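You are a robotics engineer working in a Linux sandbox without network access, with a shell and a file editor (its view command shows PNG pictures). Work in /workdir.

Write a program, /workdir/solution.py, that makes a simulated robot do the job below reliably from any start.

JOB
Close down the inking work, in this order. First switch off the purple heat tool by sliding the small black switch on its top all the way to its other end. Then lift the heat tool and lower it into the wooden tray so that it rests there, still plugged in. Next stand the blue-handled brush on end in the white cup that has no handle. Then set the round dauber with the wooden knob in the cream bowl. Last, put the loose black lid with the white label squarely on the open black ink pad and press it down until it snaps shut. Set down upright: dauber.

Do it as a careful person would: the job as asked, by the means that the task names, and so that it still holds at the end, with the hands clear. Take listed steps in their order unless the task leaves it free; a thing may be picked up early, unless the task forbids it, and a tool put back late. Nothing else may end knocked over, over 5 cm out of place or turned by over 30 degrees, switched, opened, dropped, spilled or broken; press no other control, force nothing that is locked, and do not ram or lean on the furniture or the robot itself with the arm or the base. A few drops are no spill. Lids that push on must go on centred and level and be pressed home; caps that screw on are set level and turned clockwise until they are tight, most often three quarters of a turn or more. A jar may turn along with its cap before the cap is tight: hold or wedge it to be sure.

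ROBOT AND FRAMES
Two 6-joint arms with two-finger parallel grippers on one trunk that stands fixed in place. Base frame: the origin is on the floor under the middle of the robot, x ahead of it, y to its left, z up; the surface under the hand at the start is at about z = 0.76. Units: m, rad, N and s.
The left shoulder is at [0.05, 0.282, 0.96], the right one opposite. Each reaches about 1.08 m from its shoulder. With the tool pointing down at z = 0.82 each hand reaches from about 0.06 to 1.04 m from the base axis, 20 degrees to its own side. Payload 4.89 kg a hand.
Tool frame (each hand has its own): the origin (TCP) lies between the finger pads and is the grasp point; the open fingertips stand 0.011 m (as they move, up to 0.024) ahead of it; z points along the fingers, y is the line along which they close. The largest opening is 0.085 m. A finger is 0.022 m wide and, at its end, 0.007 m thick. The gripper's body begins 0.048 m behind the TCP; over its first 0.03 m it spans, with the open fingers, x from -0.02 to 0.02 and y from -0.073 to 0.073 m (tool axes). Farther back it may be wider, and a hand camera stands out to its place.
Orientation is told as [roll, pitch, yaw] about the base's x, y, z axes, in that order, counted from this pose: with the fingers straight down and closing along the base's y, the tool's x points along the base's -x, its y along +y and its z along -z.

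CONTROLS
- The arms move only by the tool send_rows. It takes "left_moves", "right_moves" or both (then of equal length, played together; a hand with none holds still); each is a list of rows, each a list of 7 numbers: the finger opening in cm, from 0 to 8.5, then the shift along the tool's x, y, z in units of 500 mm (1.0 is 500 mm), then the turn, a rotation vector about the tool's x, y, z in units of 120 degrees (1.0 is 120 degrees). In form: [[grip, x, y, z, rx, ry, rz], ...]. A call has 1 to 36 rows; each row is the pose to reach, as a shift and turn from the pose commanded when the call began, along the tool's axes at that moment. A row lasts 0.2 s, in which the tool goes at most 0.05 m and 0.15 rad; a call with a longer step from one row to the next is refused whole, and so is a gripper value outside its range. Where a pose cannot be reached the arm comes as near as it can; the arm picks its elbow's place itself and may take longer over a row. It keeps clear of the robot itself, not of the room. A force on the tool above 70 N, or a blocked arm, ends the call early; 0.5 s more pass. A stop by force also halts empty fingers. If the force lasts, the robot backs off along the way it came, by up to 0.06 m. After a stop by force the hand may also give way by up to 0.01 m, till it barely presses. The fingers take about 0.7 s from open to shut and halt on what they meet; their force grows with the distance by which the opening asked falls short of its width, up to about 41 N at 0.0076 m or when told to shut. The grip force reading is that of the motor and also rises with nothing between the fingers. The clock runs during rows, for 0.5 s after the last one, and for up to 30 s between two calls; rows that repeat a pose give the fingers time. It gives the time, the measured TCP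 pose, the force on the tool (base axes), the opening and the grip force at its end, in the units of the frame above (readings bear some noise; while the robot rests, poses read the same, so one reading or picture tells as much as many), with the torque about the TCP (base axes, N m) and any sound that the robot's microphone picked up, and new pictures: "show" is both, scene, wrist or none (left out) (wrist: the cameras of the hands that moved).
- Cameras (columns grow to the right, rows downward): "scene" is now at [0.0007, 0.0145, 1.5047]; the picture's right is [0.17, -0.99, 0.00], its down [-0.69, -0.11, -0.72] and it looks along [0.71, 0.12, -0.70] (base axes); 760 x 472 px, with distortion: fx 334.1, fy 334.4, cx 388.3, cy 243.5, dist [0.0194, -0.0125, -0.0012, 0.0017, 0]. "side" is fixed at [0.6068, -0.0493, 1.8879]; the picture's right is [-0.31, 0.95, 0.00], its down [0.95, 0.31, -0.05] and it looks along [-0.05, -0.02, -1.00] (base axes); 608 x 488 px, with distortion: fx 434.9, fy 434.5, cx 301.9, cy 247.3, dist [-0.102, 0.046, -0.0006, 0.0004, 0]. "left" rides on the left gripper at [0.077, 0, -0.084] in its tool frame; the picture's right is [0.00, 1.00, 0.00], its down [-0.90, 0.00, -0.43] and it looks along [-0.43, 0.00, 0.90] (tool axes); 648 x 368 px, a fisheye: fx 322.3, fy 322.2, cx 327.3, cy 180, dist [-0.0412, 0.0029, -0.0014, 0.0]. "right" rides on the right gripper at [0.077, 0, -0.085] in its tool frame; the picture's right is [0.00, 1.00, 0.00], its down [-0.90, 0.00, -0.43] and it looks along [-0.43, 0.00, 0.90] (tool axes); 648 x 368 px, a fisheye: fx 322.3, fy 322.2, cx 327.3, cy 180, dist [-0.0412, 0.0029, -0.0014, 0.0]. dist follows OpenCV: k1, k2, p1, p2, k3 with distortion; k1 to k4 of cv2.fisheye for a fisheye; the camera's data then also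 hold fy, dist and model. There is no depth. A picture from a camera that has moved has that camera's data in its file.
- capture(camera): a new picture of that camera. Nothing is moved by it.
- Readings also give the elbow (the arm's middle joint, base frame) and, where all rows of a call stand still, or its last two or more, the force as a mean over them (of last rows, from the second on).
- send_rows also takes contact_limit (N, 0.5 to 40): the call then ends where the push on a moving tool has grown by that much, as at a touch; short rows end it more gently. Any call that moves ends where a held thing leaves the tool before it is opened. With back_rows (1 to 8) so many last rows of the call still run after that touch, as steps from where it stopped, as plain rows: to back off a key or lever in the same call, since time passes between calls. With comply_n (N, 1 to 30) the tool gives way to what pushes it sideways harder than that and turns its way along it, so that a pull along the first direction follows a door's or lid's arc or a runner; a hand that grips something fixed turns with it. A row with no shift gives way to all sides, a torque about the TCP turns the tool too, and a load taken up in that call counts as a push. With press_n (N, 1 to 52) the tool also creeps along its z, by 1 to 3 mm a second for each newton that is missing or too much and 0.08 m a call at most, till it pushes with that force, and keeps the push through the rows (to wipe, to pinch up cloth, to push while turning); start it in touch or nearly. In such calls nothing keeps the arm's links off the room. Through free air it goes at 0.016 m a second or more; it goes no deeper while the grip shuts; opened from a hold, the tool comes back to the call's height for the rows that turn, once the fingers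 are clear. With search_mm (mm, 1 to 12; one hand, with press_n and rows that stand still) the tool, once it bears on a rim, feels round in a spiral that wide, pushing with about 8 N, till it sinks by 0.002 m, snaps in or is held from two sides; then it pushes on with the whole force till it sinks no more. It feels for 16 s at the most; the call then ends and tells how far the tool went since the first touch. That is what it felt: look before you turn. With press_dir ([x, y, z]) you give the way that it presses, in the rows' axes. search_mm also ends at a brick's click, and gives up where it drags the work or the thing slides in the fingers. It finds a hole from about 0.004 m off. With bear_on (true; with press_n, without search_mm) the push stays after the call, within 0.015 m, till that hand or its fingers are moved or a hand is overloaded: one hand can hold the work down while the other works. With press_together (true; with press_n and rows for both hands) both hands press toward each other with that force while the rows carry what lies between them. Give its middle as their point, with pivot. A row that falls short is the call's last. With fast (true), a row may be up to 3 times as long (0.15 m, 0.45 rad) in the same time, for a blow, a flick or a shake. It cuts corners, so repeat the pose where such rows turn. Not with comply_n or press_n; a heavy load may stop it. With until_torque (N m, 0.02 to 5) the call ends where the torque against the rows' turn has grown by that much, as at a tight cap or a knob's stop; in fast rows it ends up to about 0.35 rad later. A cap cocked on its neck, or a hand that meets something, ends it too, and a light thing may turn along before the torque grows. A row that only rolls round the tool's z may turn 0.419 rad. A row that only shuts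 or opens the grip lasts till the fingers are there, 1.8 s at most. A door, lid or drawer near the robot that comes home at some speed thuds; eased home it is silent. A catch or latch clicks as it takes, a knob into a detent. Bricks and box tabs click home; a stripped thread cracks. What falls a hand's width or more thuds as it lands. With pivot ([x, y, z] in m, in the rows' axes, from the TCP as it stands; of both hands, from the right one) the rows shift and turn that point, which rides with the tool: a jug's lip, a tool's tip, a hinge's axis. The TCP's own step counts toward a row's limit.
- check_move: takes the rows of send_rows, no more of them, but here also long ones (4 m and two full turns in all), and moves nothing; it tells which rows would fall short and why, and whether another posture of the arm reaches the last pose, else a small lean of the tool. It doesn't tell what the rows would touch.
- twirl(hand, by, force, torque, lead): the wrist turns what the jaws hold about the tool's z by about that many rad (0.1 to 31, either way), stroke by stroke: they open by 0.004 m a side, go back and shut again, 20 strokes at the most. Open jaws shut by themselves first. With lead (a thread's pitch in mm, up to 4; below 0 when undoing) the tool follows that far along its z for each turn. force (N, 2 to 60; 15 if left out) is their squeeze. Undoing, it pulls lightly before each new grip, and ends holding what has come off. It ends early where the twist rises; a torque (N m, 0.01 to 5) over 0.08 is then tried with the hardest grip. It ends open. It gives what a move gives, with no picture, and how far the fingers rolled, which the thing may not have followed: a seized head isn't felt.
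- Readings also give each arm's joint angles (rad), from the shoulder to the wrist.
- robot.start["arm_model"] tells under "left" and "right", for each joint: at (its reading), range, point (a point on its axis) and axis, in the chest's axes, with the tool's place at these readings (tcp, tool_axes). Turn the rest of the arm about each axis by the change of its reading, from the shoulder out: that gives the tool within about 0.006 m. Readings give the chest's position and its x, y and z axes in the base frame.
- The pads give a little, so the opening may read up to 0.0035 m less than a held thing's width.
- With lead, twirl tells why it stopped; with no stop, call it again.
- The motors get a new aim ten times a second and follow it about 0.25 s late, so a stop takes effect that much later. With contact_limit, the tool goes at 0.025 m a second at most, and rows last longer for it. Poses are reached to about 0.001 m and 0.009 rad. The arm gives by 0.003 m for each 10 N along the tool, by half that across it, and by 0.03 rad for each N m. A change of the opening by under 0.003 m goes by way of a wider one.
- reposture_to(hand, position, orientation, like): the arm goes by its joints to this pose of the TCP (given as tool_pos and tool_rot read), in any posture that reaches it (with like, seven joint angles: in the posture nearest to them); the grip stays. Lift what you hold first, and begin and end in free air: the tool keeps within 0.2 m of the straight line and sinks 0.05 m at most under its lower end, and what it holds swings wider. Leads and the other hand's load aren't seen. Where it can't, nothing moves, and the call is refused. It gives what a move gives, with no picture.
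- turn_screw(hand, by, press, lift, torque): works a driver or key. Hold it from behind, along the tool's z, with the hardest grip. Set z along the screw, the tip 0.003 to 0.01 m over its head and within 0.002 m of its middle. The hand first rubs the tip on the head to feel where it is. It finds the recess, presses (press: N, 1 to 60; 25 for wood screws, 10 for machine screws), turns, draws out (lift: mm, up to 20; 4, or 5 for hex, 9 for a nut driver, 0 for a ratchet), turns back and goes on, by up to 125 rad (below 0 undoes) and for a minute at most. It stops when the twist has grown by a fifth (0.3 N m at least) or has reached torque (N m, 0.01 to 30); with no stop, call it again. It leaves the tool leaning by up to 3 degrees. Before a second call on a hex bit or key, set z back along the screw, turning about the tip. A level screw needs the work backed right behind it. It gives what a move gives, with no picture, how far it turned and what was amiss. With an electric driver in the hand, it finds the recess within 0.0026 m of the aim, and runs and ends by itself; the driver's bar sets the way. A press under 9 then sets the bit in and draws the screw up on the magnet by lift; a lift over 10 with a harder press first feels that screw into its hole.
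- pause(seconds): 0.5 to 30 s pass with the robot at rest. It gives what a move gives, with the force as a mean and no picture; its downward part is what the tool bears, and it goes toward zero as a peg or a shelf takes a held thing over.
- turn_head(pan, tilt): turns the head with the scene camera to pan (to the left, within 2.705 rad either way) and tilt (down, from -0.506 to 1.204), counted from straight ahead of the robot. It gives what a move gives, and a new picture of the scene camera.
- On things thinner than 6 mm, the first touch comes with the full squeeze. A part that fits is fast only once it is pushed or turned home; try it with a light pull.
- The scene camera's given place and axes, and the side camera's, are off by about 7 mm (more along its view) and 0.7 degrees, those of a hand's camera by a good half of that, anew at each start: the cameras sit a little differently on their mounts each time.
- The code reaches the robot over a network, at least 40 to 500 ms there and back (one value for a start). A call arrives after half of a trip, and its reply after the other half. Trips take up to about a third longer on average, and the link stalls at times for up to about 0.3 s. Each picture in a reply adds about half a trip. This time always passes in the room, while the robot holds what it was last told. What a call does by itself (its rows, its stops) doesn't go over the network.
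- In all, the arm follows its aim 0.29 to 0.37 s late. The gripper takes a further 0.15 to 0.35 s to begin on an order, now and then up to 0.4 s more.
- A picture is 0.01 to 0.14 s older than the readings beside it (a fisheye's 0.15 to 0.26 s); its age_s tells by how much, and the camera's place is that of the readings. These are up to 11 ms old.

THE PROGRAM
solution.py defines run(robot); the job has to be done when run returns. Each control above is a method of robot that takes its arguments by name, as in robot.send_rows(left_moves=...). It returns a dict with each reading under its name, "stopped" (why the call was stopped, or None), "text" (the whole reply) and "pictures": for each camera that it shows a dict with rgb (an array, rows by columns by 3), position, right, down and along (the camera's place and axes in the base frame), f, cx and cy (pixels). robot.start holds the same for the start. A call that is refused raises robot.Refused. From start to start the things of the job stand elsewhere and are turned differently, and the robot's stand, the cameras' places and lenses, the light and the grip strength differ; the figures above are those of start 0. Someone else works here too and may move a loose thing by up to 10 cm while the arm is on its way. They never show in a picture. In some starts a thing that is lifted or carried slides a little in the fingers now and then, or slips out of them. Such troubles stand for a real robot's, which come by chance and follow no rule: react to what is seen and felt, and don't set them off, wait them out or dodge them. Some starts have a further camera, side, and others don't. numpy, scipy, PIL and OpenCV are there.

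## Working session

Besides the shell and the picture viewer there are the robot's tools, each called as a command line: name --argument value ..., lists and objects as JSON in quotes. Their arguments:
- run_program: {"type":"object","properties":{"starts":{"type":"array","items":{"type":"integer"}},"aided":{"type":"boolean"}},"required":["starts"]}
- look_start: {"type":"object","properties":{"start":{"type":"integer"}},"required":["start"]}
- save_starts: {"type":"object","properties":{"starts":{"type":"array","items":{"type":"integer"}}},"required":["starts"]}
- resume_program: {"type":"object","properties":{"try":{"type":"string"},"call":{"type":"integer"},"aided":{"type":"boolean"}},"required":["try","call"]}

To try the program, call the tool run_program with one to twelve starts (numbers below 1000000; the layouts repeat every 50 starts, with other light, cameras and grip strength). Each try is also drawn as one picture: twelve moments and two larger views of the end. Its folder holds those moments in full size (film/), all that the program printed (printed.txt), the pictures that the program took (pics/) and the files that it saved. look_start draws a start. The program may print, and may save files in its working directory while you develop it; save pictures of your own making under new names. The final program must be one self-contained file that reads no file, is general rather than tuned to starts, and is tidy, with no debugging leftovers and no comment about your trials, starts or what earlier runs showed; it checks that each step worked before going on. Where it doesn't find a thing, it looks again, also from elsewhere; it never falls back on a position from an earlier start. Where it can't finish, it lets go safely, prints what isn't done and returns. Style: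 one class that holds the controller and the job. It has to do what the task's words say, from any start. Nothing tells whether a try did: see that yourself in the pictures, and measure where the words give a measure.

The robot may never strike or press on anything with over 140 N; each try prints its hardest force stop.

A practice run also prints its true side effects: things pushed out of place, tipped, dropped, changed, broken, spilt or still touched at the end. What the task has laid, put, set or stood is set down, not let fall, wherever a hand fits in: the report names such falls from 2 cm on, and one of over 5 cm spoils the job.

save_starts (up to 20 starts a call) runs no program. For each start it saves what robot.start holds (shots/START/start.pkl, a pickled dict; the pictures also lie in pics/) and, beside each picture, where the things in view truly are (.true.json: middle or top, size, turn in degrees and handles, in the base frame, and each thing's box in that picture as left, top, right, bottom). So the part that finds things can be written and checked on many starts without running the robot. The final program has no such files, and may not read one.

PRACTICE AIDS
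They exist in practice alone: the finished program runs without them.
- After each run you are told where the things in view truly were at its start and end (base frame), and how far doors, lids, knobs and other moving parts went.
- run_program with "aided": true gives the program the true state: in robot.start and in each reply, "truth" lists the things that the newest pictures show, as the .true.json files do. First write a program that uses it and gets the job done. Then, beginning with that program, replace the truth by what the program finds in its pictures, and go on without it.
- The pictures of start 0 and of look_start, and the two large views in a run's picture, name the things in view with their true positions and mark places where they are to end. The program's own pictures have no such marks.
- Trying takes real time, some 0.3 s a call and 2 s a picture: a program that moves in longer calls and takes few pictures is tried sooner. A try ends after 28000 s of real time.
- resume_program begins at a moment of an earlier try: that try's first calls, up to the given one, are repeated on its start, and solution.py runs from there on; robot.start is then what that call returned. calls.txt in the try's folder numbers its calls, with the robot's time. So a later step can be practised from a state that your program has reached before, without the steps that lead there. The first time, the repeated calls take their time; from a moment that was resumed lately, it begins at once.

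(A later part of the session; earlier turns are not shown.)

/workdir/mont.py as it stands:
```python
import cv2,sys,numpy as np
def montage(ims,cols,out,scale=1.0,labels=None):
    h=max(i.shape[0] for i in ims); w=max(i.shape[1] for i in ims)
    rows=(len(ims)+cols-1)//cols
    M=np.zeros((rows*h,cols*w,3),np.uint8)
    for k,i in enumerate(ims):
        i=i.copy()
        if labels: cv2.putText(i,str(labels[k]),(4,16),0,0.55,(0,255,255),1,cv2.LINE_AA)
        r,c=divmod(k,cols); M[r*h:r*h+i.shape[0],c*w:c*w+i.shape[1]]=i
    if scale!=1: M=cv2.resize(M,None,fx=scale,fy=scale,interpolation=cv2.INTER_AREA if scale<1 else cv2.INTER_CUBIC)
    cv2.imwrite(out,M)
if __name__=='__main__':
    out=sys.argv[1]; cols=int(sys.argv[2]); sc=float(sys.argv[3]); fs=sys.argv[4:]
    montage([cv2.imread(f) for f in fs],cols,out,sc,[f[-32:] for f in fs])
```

View /workdir/v/a.png

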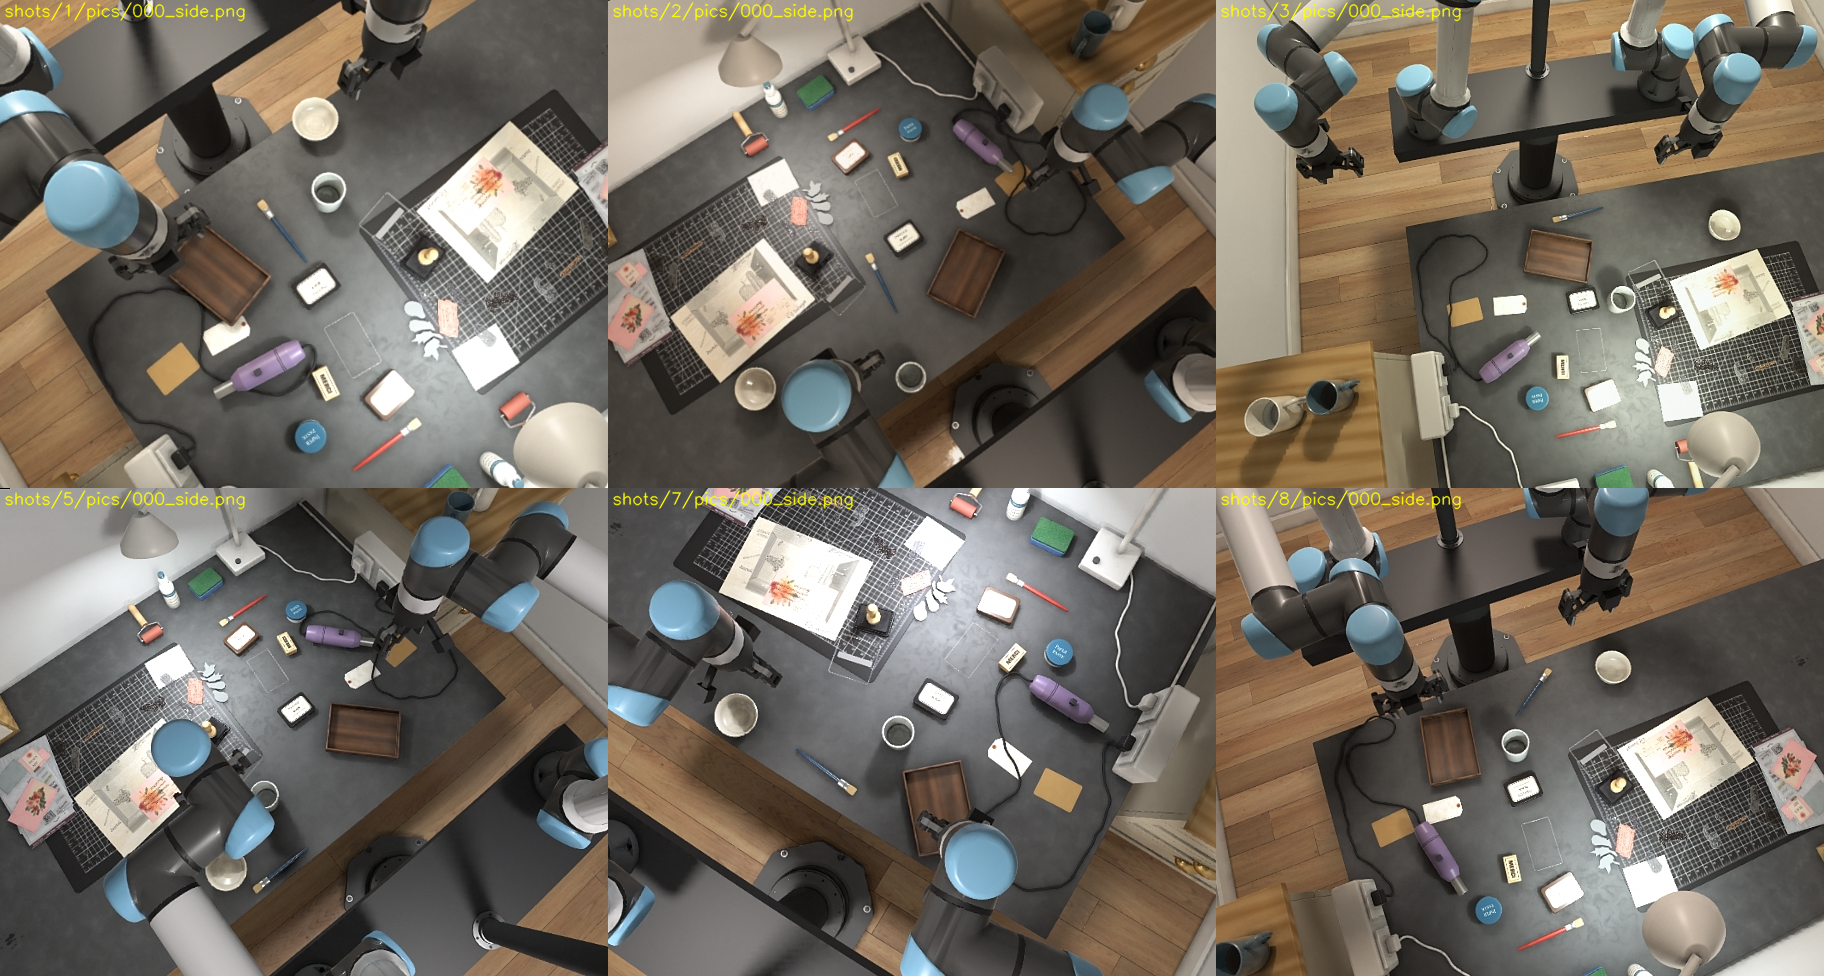

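```bash
cd /workdir; cat > base.py <<'E'
import numpy as np, cv2, pickle
from scipy.spatial.transform import Rotation as Rot
R0=np.diag([-1.,1,-1])
def rpy2R(r): return Rot.from_euler('xyz',r).as_matrix()@R0
def down(yaw,pitch=0): return Rot.from_euler('z',yaw).as_matrix()@Rot.from_euler('y',pitch).as_matrix()@R0
def wrap(a,p=2*np.pi): return (a+p/2)%p-p/2
class B:
    def __init__(s,robot):
        s.r=robot; s.st=robot.start; s.truth={}; s.upd(s.st)
        s.cmd={h:s.pose(h) for h in('left','right')}
        s.grip={h:8.5 if s.st[h+'_gripper_width']>0.084 else s.st[h+'_gripper_width']*100 for h in('left','right')}
        s.n=0
    def upd(s,o):
        if 'left_tool_pos' in o: s.st=o
        t=o.get('truth')
        if t:
            if isinstance(t,dict): t=t.get('things',t)
            for th in t: s.truth[th['name']]=th
        return o
    def pose(s,h): return np.array(s.st[h+'_tool_pos']),rpy2R(s.st[h+'_tool_rot'])
    def move(s,h,p,R=None,grip=None,step=0.045,rstep=0.14,hold=0,**kw):
        p=np.array(p,float)
        if grip is not None: s.grip[h]=grip
        p0,Rs=s.cmd[h]
        if R is None: R=Rs
        rv=Rot.from_matrix(Rs.T@R).as_rotvec()
        n=max(1,int(np.ceil(max(np.linalg.norm(p-p0)/step,np.linalg.norm(rv)/rstep))))
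        W=[(p0+(p-p0)*k/n,Rs@Rot.from_rotvec(rv*k/n).as_matrix()) for k in range(1,n+1)]+[(p,R)]*hold
        while W:
            w,W=W[:36],W[36:]
            p0,Rs=s.cmd[h]
            rows=[[s.grip[h],*(Rs.T@(a-p0)/0.5),*(Rot.from_matrix(Rs.T@b).as_rotvec()/(2*np.pi/3))] for a,b in w]
            o=s.upd(s.r.send_rows(**{h+'_moves':[[float(x) for x in r] for r in rows]},**kw))
            if o['stopped']:
                s.cmd[h]=s.pose(h); print('stopped',o['stopped']); break
            s.cmd[h]=w[-1]
        return o
    def snap(s,cam,name=None):
        o=s.upd(s.r.capture(camera=cam)); P=o['pictures'][cam]
        if name:
            P=dict(P); P['tool']=s.pose(cam) if cam in('left','right') else None; P['truth']=dict(s.truth)
            pickle.dump(P,open(f'{name}.pkl','wb'))
        return P
    def rep(s,h,tag=''):
        p,R=s.pose(h); c,Rc=s.cmd[h]
        print(tag,'t',s.st['t'],h,'p',p.round(4),'err',((p-c)*1000).round(1),'rerr',Rot.from_matrix(R@Rc.T).as_rotvec().round(4),'F',s.st[h+'_wrist_force'],'T',s.st[h+'_ft_torque'],'w',s.st[h+'_gripper_width'],s.st[h+'_finger_force'],'q',s.st[h+'_joint angles'])
    def T(s,n):
        t=s.truth[n]; return np.array(t['centre']),np.radians(t.get('yaw',0))
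E
cat > e1.py <<'E'
def run(robot):
    b=B(robot)
    print(type(robot.start.get('truth')), str(robot.start.get('truth'))[:300])
    print([a for a in dir(robot) if not a.startswith('_')])
    def view(h,name,yaw,hgt,tag,pitch=0):
        c,_=b.T(name)
        R=down(yaw,pitch)
        cam=R@np.array([0.077,0,-0.084]); al=R@np.array([-0.43,0,0.903])
        p=c-al*hgt-cam
        cur=b.cmd[h][0]
        b.move(h,[cur[0],cur[1],max(cur[2],0.98)])
        b.move(h,[p[0],p[1],0.98],R)
        o=b.move(h,p,R); b.rep(h,tag)
        b.snap(h,tag)
        return o
    o=view('right','heat tool',0,0.22,'ht0'); print(o['text']); print(o.keys())
    view('right','heat tool',np.radians(63),0.2,'ht1')
    view('right','heat tool',np.radians(63),0.22,'ht2',-0.6)
    view('right','tray for finished cards',0,0.25,'tray')
    view('right','ink pad lid',0,0.17,'lid')
    b.move('right',[0.5,-0.35,1.1],down(0))
    view('left','black ink pad',0,0.22,'pad0')
    view('left','black ink pad',0,0.22,'pad1',-0.5)
    view('left','rinsing cup',0,0.22,'cup')
    view('left','dye bowl',0,0.2,'bowl')
    view('left','wash brush',0,0.2,'brush')
E
cat base.py e1.py > solution.py
```

```text
(no output)
```

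run_program --starts '[0]' --aided true

```text
start 0: the program ran to its end; ended at 56 s after 41 calls; force stops 0; side effects: none; picture: runs/003_start0/film.png
truly, at the start (base frame, m): heat tool switch middle [0.791, -0.259, 0.82], slid to 0.012 (shut 0.0, open 0.012); heat tool middle [0.79, -0.258, 0.788], turned -27.0 degrees; tray for finished cards middle [0.563, -0.105, 0.772], turned -90.0 degrees; wash brush middle [0.419, 0.015, 0.765], turned 71.0 degrees; rinsing cup middle [0.606, 0.071, 0.8], turned -78.0 degrees; ink dauber middle [0.81, 0.241, 0.814], turned -90.0 degrees; dye bowl middle [0.48, 0.185, 0.782], turned -96.0 degrees; black ink pad middle [0.81, 0.241, 0.771], turned -74.0 degrees; square acrylic block middle [0.702, 0.228, 0.77], turned -77.0 degrees; long lettering stamp middle [0.702, 0.228, 0.764], turned 103.0 degrees; white tag middle [0.69, -0.21, 0.76], turned -96.0 degrees; kraft backing card middle [0.685, -0.35, 0.76], turned -86.0 degrees; heat tool cord middle [0.665, -0.392, 0.766]; pink ledger card middle [0.766, 0.433, 0.763], turned -82.0 degrees; ink pad lid middle [0.72, 0.01, 0.766], turned -90.0 degrees
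truly, at the end (base frame, m): heat tool switch middle [0.791, -0.259, 0.82], slid to 0.012 (shut 0.0, open 0.012); heat tool middle [0.79, -0.258, 0.788], turned -27.0 degrees; tray for finished cards middle [0.563, -0.105, 0.772], turned -90.0 degrees; wash brush middle [0.419, 0.015, 0.765], turned 71.0 degrees; rinsing cup middle [0.606, 0.071, 0.8], turned -78.0 degrees; ink dauber middle [0.81, 0.241, 0.814], turned -90.0 degrees; dye bowl middle [0.48, 0.185, 0.782], turned -96.0 degrees; black ink pad middle [0.81, 0.241, 0.771], turned -74.0 degrees; ink pad lid middle [0.72, 0.01, 0.766], turned -90.0 degrees; white tag middle [0.69, -0.21, 0.76], turned -96.0 degrees; square acrylic block middle [0.702, 0.228, 0.77], turned -77.0 degrees; heat tool cord middle [0.665, -0.392, 0.766]; long lettering stamp middle [0.702, 0.228, 0.764], turned 103.0 degrees; kraft backing card middle [0.685, -0.35, 0.76], turned -86.0 degrees; heat tool plug middle [0.845, -0.423, 0.835], turned 180.0 degrees
truly, parts that move: heat tool switch slides from 0 (shut) to 12 (open) mm: 12 at the start, 12 to 12 on the way, 12 at the end
ngles: [0.04, 0.658, 0.0, 1.311, 1.967, 1.571, 0.042]
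right_elbow: [0.3188, -0.4015, 1.2945]
right joints allow a turn about the tool's z of: [2.967, -2.967]
chest position: [-0.0001, -0.0001, 0.96]
chest axes: [[1.0, 0.0, 0.0001], [0.0, 1.0, 0.0], [-0.0001, 0.0, 1.0]]
head pan, tilt: [0.166, 0.77]
dict_keys(['stopped', 'text', 't', 'left_tool_pos', 'left_tool_rot', 'left_wrist_force', 'left_ft_torque', 'left_gripper_width', 'left_finger_force', 'left_joint angles', 'left_elbow', 'right_tool_pos', 'right_tool_rot', 'right_wrist_force', 'right_ft_torque', 'right_gripper_width', 'right_finger_force', 'right_joint angles', 'right_elbow', "right joints allow a turn about the tool's z of", 'chest position', 'chest axes', 'head pan, tilt', 'truth', 'pictures'])
ht1 t 10.0 right p [ 0.7861 -0.2667  0.8853] err [ 0.2 -0.7  0.7] rerr [0.0009 0.0018 0.0004] F [0.5, 0.4, 0.1] T [0.01, 0.0, 0.0] w 0.0852 0.1 q [0.026, 0.695, 0.0, 1.293, 1.986, 1.571, -1.073]
ht2 t 15.0 right p [ 0.7563 -0.328   0.872 ] err [ 2.3  0.6 -0.7] rerr [-0.0015 -0.0029 -0.0008] F [-0.1, -0.4, -0.5] T [0.01, 0.01, 0.0] w 0.0852 0.0 q [-0.26, 0.569, 0.0, 1.731, 2.445, 0.986, -1.316]
tray t 20.7 right p [ 0.5325 -0.1035  0.9151] err [0.  1.5 1.3] rerr [-0.002  0.002  0.   ] F [-0.2, 0.5, 0.0] T [-0.03, 0.01, -0.01] w 0.0852 0.0 q [0.353, 0.291, 0.0, 1.843, 2.133, 1.571, 0.353]
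lid t 25.7 right p [0.7233 0.0086 0.8368] err [-0.6 -1.4  1.3] rerr [0.    0.002 0.   ] F [0.2, -1.0, 0.1] T [-0.02, 0.01, 0.01] w 0.0852 0.0 q [0.403, 0.855, 0.0, 1.134, 1.988, 1.571, 0.403]
pad0 t 34.0 left p [0.7939 0.2403 0.8861] err [ 1.5 -0.7  0.4] rerr [0. 0. 0.] F [-0.4, 0.0, 0.3] T [0.03, -0.02, -0.02] w 0.085 0.1 q [0.061, 0.724, 0.0, 1.239, 1.963, 1.571, 0.061]
pad1 t 38.8 left p [0.7398 0.2421 0.8639] err [0.2 1.1 0.7] rerr [ 0.     0.003 -0.002] F [0.4, -0.6, -1.0] T [0.02, -0.01, 0.0] w 0.085 0.1 q [0.077, 0.56, 0.0, 1.848, 2.906, 1.607, 0.066]
cup t 43.9 left p [0.5882 0.0707 0.9154] err [-0.2 -0.3  0.7] rerr [ 0.    -0.002  0.002] F [0.8, 0.7, 0.4] T [0.0, 0.0, -0.03] w 0.085 0.0 q [0.372, 0.426, 0.0, 1.651, 2.079, 1.571, 0.374]
bowl t 48.5 left p [0.4702 0.1864 0.878 ] err [-0.8  1.4 -0.6] rerr [ 0.    -0.002  0.002] F [0.6, 0.0, 0.8] T [0.02, -0.01, 0.01] w 0.085 0.0 q [0.23, 0.141, 0.0, 2.159, 2.3, 1.571, 0.232]
brush t 55.3 left p [0.4096 0.0142 0.8613] err [-0.4 -0.8 -0.3] rerr [ 0.    -0.003  0.002] F [0.1, 1.2, 0.0] T [-0.03, -0.02, 0.01] w 0.085 0.0 q [0.607, 0.304, 0.0, 2.002, 2.309, 1.573, 0.609]
```

```bash
cd /workdir; ls runs/003_start0 runs/003_start0/pics; head -c 900 runs/003_start0/printed.txt; head -5 runs/003_start0/calls.txt; cat > pk.py <<'E'
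import sys,pickle,cv2
from mont import montage
out=sys.argv[1]; cols=int(sys.argv[2]); sc=float(sys.argv[3]); fs=sys.argv[4:]
montage([pickle.load(open(f,'rb'))['rgb'][...,::-1].copy() for f in fs],cols,out,sc,[f[-32:] for f in fs])
E
python3 pk.py v/a.png 2 1.5 runs/003_start0/{ht0,ht1,ht2,tray}.pkl; python3 pk.py v/b.png 2 1.5 runs/003_start0/{lid,pad0,pad1,cup,bowl,brush}.pkl
```

```text
runs/003_start0:
bowl.pkl
brush.pkl
calls.txt
cup.pkl
film
film.png
ht0.pkl
ht1.pkl
ht2.pkl
lid.pkl
pad0.pkl
pad1.pkl
pics
printed.txt
solution.py
tray.pkl

runs/003_start0/pics:
000_left.json
000_left.png
000_right.json
000_right.png
000_scene.json
000_scene.png
000_side.json
000_side.png
004_right.json
004_right.png
009_right.json
009_right.png
014_right.json
014_right.png
019_right.json
019_right.png
024_right.json
024_right.png
030_left.json
030_left.png
035_left.json
035_left.png
039_left.json
039_left.png
044_left.json
044_left.png
049_left.json
049_left.png
<class 'list'> [{'name': 'heat tool switch', 'centre': [0.791, -0.259, 0.82], 'moves': 'slides', 'axis': [-0.89, 0.46, 0.0], 'now': 0.012, 'shut_open': [0.0, 0.012]}, {'name': 'heat tool', 'centre': [0.79, -0.258, 0.788], 'size': [0.204, 0.052, 0.056], 'yaw': -27.0, 'tilt': 0, 'foot_top_z': [0.76, 0.816]}, {'name'
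['Refused', 'start']
ht0 t 4.5 right p [ 0.775  -0.2567  0.9023] err [ 2.6  1.3 -0.4] rerr [0. 0. 0.] F [0.3, 0.0, 0.4] T [-0.03, -0.05, -0.02] w 0.0852 0.0 q [0.04, 0.658, 0.0, 1.311, 1.967, 1.571, 0.042]
t: 4.5
left_tool_pos: [0.4995, 0.2542, 1.0723]
left_tool_rot: [0.0, 0.0, 0.0]
left_wrist_force: [-0.3, -0.1, -0.2]
left_ft_torque: [0.01, 0.0, -0.02]
left_gripper_width: 0.085
left_finger_force: 0.1
left_joint angles: [0.072, -0.084, 0.0, 1.831, 1.747, 1.571, 0.072]
left_elbow: [0.0242, 0.414, 1.3816]
right_tool_pos: [0.775, -0.2567, 0.9023]
right_tool_rot: [0.0, 0.0, 0.0]
ri1 1.0 s send_rows
2 3.3 s send_rows
3 4.5 s send_rows
4 4.7 s capture
5 6.0 s send_rows
```

View /workdir/v/a.png

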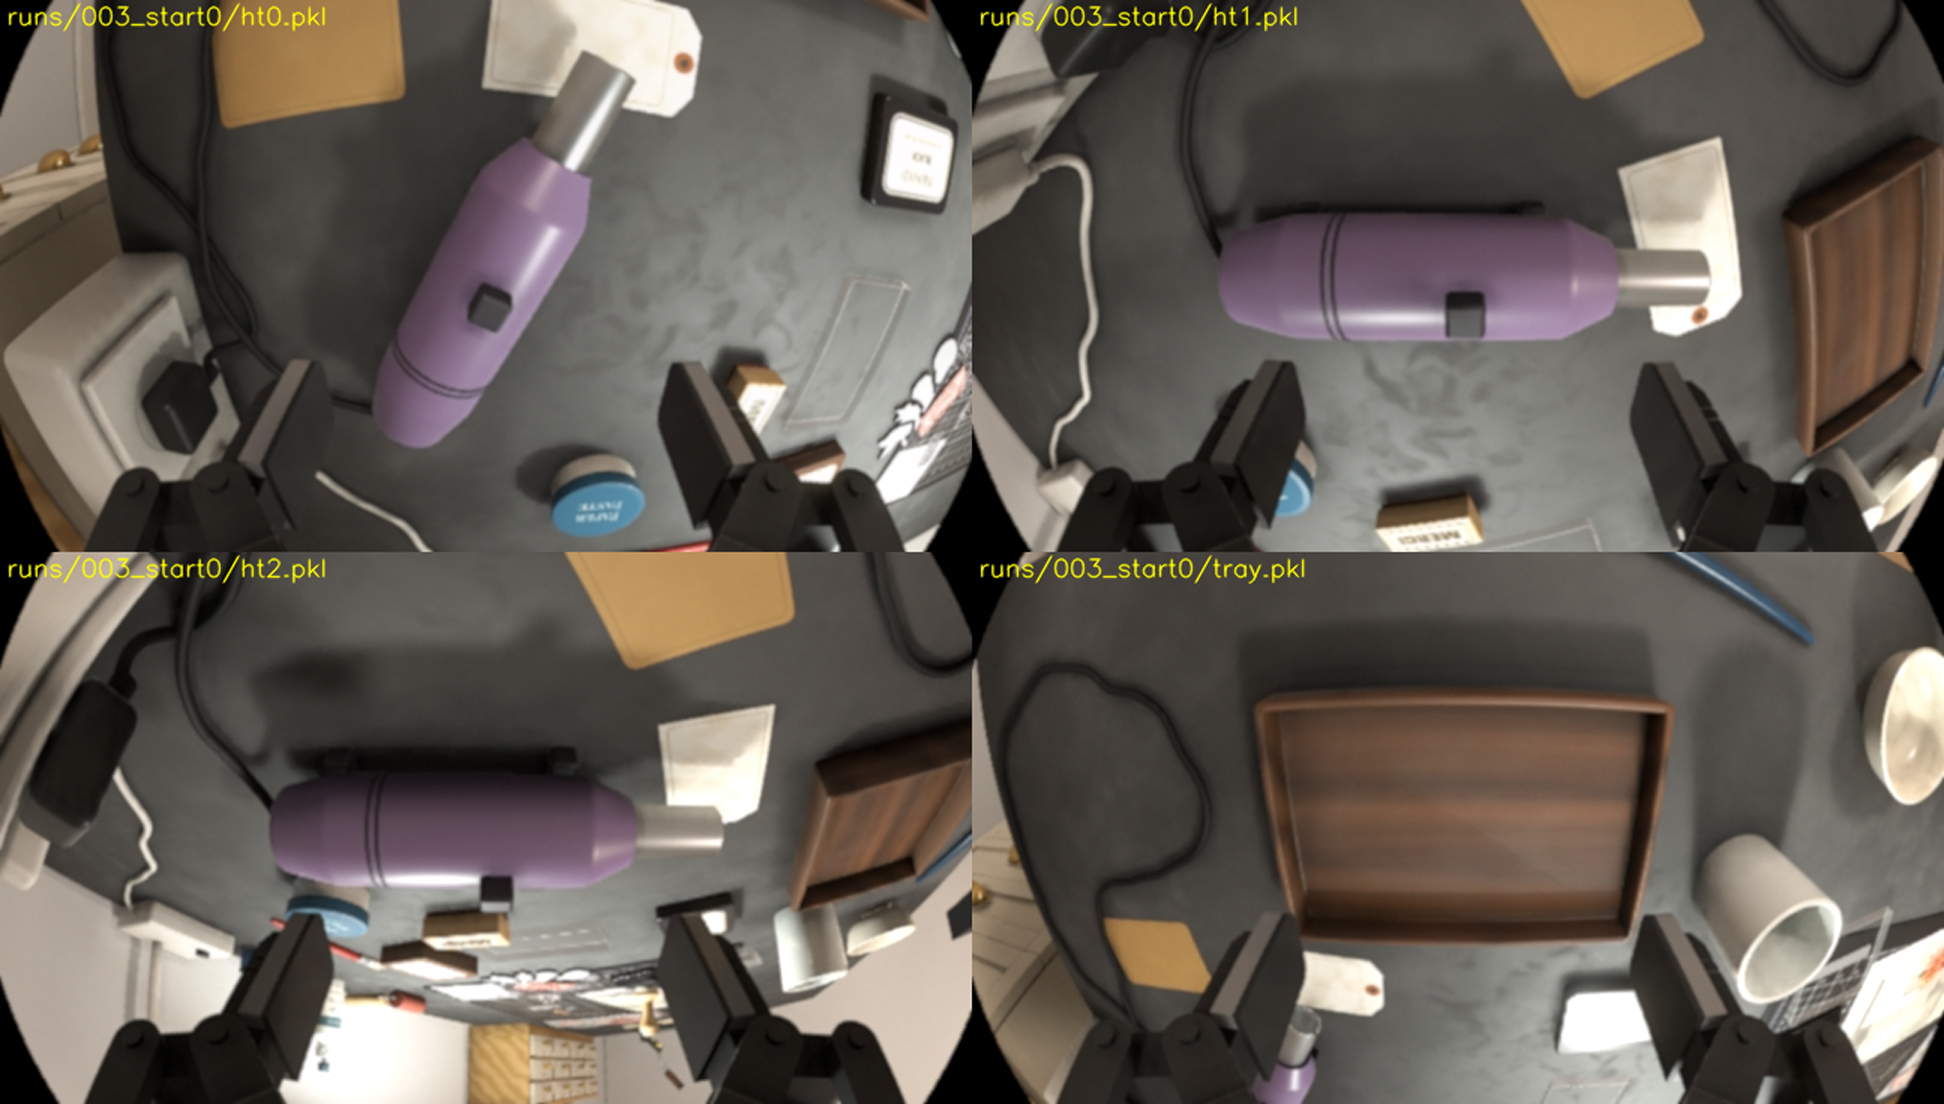

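View /workdir/v/b.png

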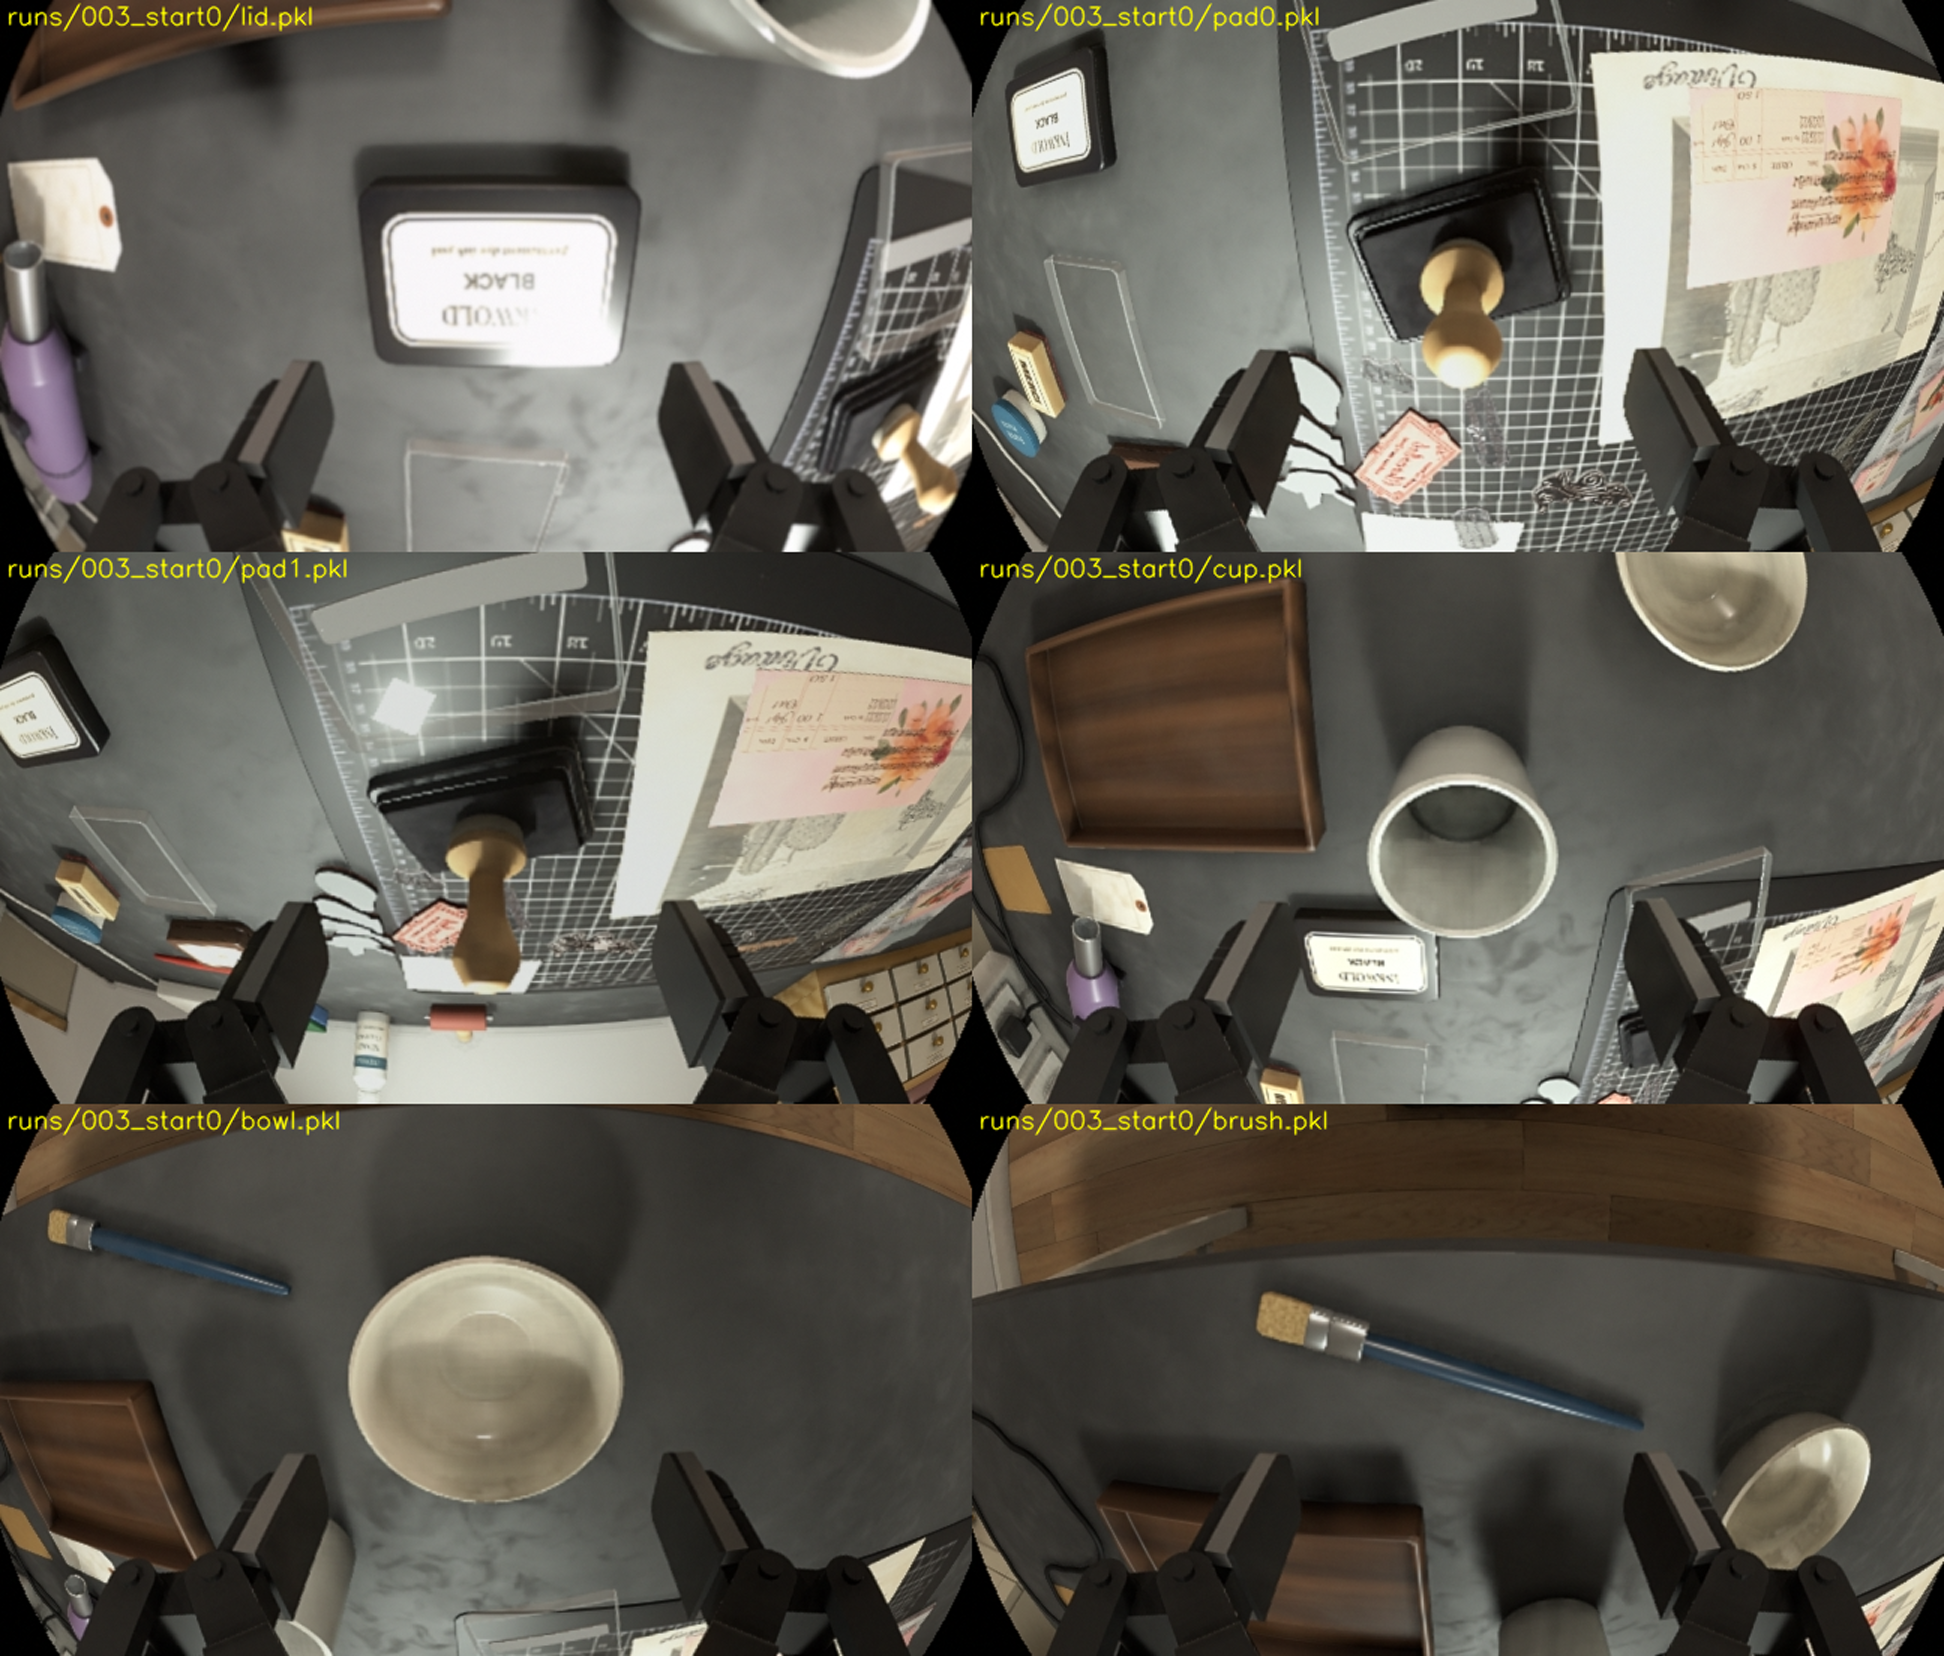

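```bash
cd /workdir; cat > e2.py <<'E'
def run(robot):
    b=B(robot); h='right'
    c,yaw=b.T('heat tool'); sw,_=b.T('heat tool switch')
    u=np.array([np.cos(yaw),np.sin(yaw),0])
    R=down(yaw)
    Z=np.array([0,0,1.])
    # table touch, closed
    p=np.array([0.80,-0.15,0.9]); b.move(h,p,R,grip=0,hold=3); b.rep(h,'closed')
    b.move(h,[.8,-.15,.80]); o=b.move(h,[.8,-.15,.77],contact_limit=4,step=0.002); b.rep(h,'table'); print(o['text'][:200])
    b.move(h,[.8,-.15,.9]); b.rep(h)
    p=sw-u*0.026; p[2]=0.88
    b.move(h,p); b.move(h,p); b.rep(h)
    p[2]=0.85; b.move(h,p); p[2]=0.83
    b.move(h,p,contact_limit=3,step=0.002); b.rep(h,'body')
    p[2]=b.pose(h)[0][2]+0.003
    b.move(h,p); b.rep(h); b.snap(h,'s0')
    for k in range(1,15):
        o=b.move(h,p+u*0.002*k,hold=2,show='wrist' if k>2 else 'none')
        print(k,'along',((b.pose(h)[0]-sw)@u*1000).round(1),'F',np.round(np.array(b.st[h+'_wrist_force'])@u,1),b.st[h+'_wrist_force'],b.truth['heat tool switch']['now'],b.truth['heat tool']['centre'],[l for l in o['text'].split('\n') if 'sound' in l or 'hear' in l])
    b.snap(h,'s1')
    b.move(h,p+u*0.02); b.move(h,p+Z*0.08)
    b.move(h,c+Z*0.12,R,grip=8.5,hold=3); b.snap(h,'s2'); print(b.truth['heat tool switch'])
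    b.move(h,c+Z*0.002); b.rep(h,'at grip')
    b.move(h,c+Z*0.002,grip=0); b.rep(h,'gripped'); b.snap(h,'s3')
    o=b.move(h,c+Z*0.08,hold=3); b.rep(h,'lifted'); b.snap(h,'s4'); print(b.truth['heat tool']); print(o['text'])
    t,ty=b.T('tray for finished cards')
    y2=ty+np.radians(0); y2=yaw+wrap(y2-yaw,np.pi); u2=np.array([np.cos(y2),np.sin(y2),0])
    g=t-u2*0.015
    b.move(h,[g[0],g[1],0.87],down(y2),hold=3,step=0.03); b.rep(h,'over'); b.snap(h,'s5')
    b.move(h,[g[0],g[1],0.82],hold=3); b.rep(h,'low')
    b.move(h,[g[0],g[1],0.79],contact_limit=4,step=0.002); b.rep(h,'down'); b.snap(h,'s6'); print(b.truth['heat tool'])
    b.move(h,b.cmd[h][0],grip=8.5); b.move(h,[g[0],g[1],0.93]); b.snap(h,'s7'); b.snap('scene','s8'); b.snap('side','s9'); print(b.truth['heat tool'])
E
cat base.py e2.py > solution.py
```

```text
(no output)
```

run_program --starts '[0]' --aided true

```text
start 0: the program ran to its end; ended at 62 s after 44 calls; force stops 0; side effects: none; picture: runs/004_start0/film.png
truly, at the start (base frame, m): heat tool switch middle [0.791, -0.259, 0.82], slid to 0.012 (shut 0.0, open 0.012); heat tool middle [0.79, -0.258, 0.788], turned -27.0 degrees; tray for finished cards middle [0.563, -0.105, 0.772], turned -90.0 degrees; wash brush middle [0.419, 0.015, 0.765], turned 71.0 degrees; rinsing cup middle [0.606, 0.071, 0.8], turned -78.0 degrees; ink dauber middle [0.81, 0.241, 0.814], turned -90.0 degrees; dye bowl middle [0.48, 0.185, 0.782], turned -96.0 degrees; black ink pad middle [0.81, 0.241, 0.771], turned -74.0 degrees; square acrylic block middle [0.702, 0.228, 0.77], turned -77.0 degrees; long lettering stamp middle [0.702, 0.228, 0.764], turned 103.0 degrees; white tag middle [0.69, -0.21, 0.76], turned -96.0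 degrees; kraft backing card middle [0.685, -0.35, 0.76], turned -86.0 degrees; heat tool cord middle [0.665, -0.392, 0.766]; pink ledger card middle [0.766, 0.433, 0.763], turned -82.0 degrees; ink pad lid middle [0.72, 0.01, 0.766], turned -90.0 degrees
truly, at the end (base frame, m): heat tool switch middle [0.563, -0.109, 0.826], slid to 0.0016 (shut 0.0, open 0.012); heat tool middle [0.564, -0.098, 0.794], turned -90.0 degrees; tray for finished cards middle [0.563, -0.105, 0.772], turned -90.0 degrees; wash brush middle [0.419, 0.015, 0.765], turned 71.0 degrees; rinsing cup middle [0.606, 0.071, 0.8], turned -78.0 degrees; ink dauber middle [0.81, 0.241, 0.814], turned -90.0 degrees; dye bowl middle [0.48, 0.185, 0.782], turned -96.0 degrees; black ink pad middle [0.81, 0.241, 0.771], turned -74.0 degrees; white tag middle [0.69, -0.21, 0.76], turned -96.0 degrees; ink pad lid middle [0.72, 0.01, 0.766], turned -90.0 degrees; kraft backing card middle [0.686, -0.349, 0.76], turned -86.0 degrees; heat tool cord middle [0.534, -0.378, 0.766]; long acrylic block middle [0.87, 0.0, 0.765], turned -6.0 degrees; square acrylic block middle [0.702, 0.228, 0.77], turned -77.0 degrees; long lettering stamp middle [0.702, 0.228, 0.764], turned 103.0 degrees; wooden stamp middle [0.9, -0.095, 0.772], turned -10.0 degrees
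truly, parts that move: heat tool switch slides from 0 (shut) to 12 (open) mm: 12 at the start, 1.6 to 12 on the way, 1.6 at the end
.33, 2.152, 1.566, 0.504]
gripped t 45.9 right p [ 0.7923 -0.259   0.7899] err [ 2.3 -1.  -0.1] rerr [0.0045 0.0022 0.0002] F [-1.2, -1.5, 2.5] T [0.14, 0.09, 0.01] w 0.0498 41.1 q [0.035, 0.822, 0.0, 1.335, 2.155, 1.566, 0.506]
lifted t 48.0 right p [ 0.7905 -0.2582  0.8676] err [ 0.5 -0.2 -0.4] rerr [0.0076 0.0062 0.0012] F [0.8, -0.1, -3.6] T [0.06, 0.07, -0.01] w 0.0498 40.7 q [0.035, 0.728, 0.0, 1.285, 2.007, 1.564, 0.506]
{'name': 'heat tool', 'centre': [0.798, -0.262, 0.865], 'size': [0.204, 0.052, 0.056], 'yaw': -28.0, 'tilt': 0, 'foot_top_z': [0.837, 0.894]}
t: 48.0
left_tool_pos: [0.4997, 0.2542, 1.0723]
left_tool_rot: [0.0, 0.0, 0.0]
left_wrist_force: [0.0, -0.2, 0.7]
left_mean force: [0.17, 0.07, -0.03]
left_ft_torque: [-0.02, 0.0, -0.01]
left_gripper_width: 0.085
left_finger_force: 0.0
left_joint angles: [0.072, -0.084, 0.0, 1.831, 1.747, 1.571, 0.072]
left_elbow: [0.0209, 0.4157, 1.3843]
right_tool_pos: [0.7905, -0.2582, 0.8676]
right_tool_rot: [0.004, 0.009, -0.47]
right_wrist_force: [0.8, -0.1, -3.6]
right_mean force: [-0.64, 0.07, -2.48]
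right_ft_torque: [0.06, 0.07, -0.01]
right_gripper_width: 0.0498
right_finger_force: 40.7
right_joint angles: [0.035, 0.728, 0.0, 1.285, 2.007, 1.564, 0.506]
right_elbow: [0.3437, -0.4031, 1.2769]
right joints allow a turn about the tool's z of: [2.443, -3.491]
chest position: [0.0001, -0.0001, 0.96]
chest axes: [[1.0, 0.0, -0.0001], [0.0, 1.0, 0.0], [0.0001, 0.0, 1.0]]
head pan, tilt: [0.166, 0.77]
over t 51.8 right p [ 0.5644 -0.0899  0.8714] err [1.4 0.1 1.4] rerr [ 0.003   0.002  -0.0022] F [0.4, -0.4, -2.7] T [0.07, 0.02, 0.11] w 0.0498 40.9 q [0.354, 0.421, 0.0, 1.791, 2.211, 1.567, 1.927]
low t 53.9 right p [ 0.565 -0.09   0.821] err [2. 0. 1.] rerr [ 0.003   0.003  -0.0022] F [0.5, 0.8, -3.4] T [0.09, 0.03, 0.1] w 0.0498 39.9 q [0.353, 0.501, 0.0, 1.829, 2.328, 1.567, 1.927]
stopped stopped in row 15 (right hand): the force on the tool changed by as much as was asked; the commanded pose now lies on the row's line, as far along as the tool got
down t 57.6 right p [ 0.5635 -0.0887  0.7969] err [0. 0. 0.] rerr [0. 0. 0.] F [0.6, 0.6, -2.8] T [0.07, 0.0, 0.12] w 0.0498 40.8 q [0.356, 0.541, 0.0, 1.845, 2.384, 1.567, 1.929]
{'name': 'heat tool', 'centre': [0.564, -0.097, 0.795], 'size': [0.204, 0.052, 0.056], 'yaw': -91.0, 'tilt': 0, 'foot_top_z': [0.767, 0.823]}
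{'name': 'heat tool', 'centre': [0.564, -0.098, 0.794], 'size': [0.204, 0.052, 0.056], 'yaw': -90.0, 'tilt': 0, 'foot_top_z': [0.766, 0.823]}
```

```bash
cd /workdir; head -28 runs/004_start0/printed.txt | cut -c1-210;  python3 pk.py v/a.png 3 1 runs/004_start0/s{0,1,2,3,5,7,8,9}.pkl
```

```text
closed t 3.2 right p [ 0.7987 -0.1502  0.9015] err [-1.3 -0.2  1.5] rerr [-0.0049 -0.0009  0.0012] F [0.0, -0.7, 0.4] T [-0.04, -0.01, 0.0] w 0.0 32.5 q [0.18, 0.785, 0.0, 1.087, 1.874, 1.574, 0.649]
stopped stopped in row 11 (right hand): the force on the tool changed by as much as was asked; the commanded pose now lies on the row's line, as far along as the tool got
table t 7.5 right p [ 0.8001 -0.149   0.7838] err [0. 0. 0.] rerr [0. 0. 0.] F [-1.4, -0.8, 0.5] T [0.0, 0.02, -0.02] w 0.0 33.1 q [0.182, 0.913, 0.0, 1.176, 2.089, 1.574, 0.651]
t: 7.5
left_tool_pos: [0.4996, 0.2542, 1.0723]
left_tool_rot: [0.0, 0.0, 0.0]
left_wrist_force: [0.0, -0.1, -0.8]
left_ft_torque: [0.03, 0.02, -0.02]
left_gripper_width: 0.085
left_finger_force: 0.1
l
 t 9.0 right p [ 0.7993 -0.1506  0.8985] err [-0.7 -0.6 -1.5] rerr [-0.0005 -0.0009  0.    ] F [0.3, -0.1, -0.4] T [0.03, -0.02, 0.02] w 0.0 33.3 q [0.18, 0.789, 0.0, 1.091, 1.88, 1.574, 0.649]
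 t 11.4 right p [ 0.7672 -0.2483  0.8799] err [-0.6 -1.1 -0.1] rerr [-0.0005 -0.0009  0.001 ] F [0.0, 0.7, 0.5] T [0.0, 0.0, -0.01] w 0.0 32.6 q [0.054, 0.667, 0.0, 1.358, 2.026, 1.574, 0.524]
stopped stopped in row 8 (right hand): the force on the tool changed by as much as was asked; the commanded pose now lies on the row's line, as far along as the tool got
body t 14.9 right p [ 0.7672 -0.2483  0.8386] err [0. 0. 0.] rerr [0. 0. 0.] F [-0.1, -0.4, 1.0] T [-0.01, 0.01, 0.01] w 0.0 32.9 q [0.054, 0.714, 0.0, 1.395, 2.108, 1.574, 0.524]
 t 15.9 right p [ 0.7679 -0.2473  0.842 ] err [ 0.1 -0.1  0.4] rerr [0. 0. 0.] F [0.0, -0.4, -0.3] T [0.0, 0.01, 0.0] w 0.0 33.0 q [0.056, 0.712, 0.0, 1.388, 2.101, 1.574, 0.525]
1 along -23.7 F 0.9 [0.5, -1.1, 0.5] 0.012 [0.79, -0.258, 0.788] []
2 along -22.0 F 0.5 [0.5, -0.2, -0.1] 0.012 [0.79, -0.258, 0.788] []
3 along -19.8 F -0.3 [0.0, 0.6, 0.6] 0.012 [0.79, -0.258, 0.788] []
4 along -17.9 F 0.0 [-0.1, -0.2, -0.2] 0.012 [0.79, -0.259, 0.788] []
5 along -15.5 F -1.1 [-0.9, 0.6, 1.0] 0.011 [0.792, -0.259, 0.788] []
6 along -13.4 F 0.1 [0.0, -0.2, -0.6] 0.0099 [0.793, -0.26, 0.788] []
7 along -12.2 F -0.6 [-0.4, 0.6, 0.0] 0.0094 [0.793, -0.26, 0.788] []
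8 along -9.9 F -0.3 [-0.4, -0.2, 0.2] 0.0088 [0.795, -0.26, 0.788] []
9 along -8.2 F -1.3 [-1.1, 0.8, -0.3] 0.008 [0.795, -0.261, 0.788] []
10 along -6.1 F 1.0 [1.0, -0.3, 0.3] 0.0069 [0.796, -0.261, 0.788] ['heard: click']
11 along -3.8 F -0.4 [-0.3, 0.2, 0.3] 0.0055 [0.797, -0.262, 0.788] []
12 along -1.6 F -0.1 [-0.4, -0.5, -0.3] 0.004 [0.798, -0.262, 0.788] []
```

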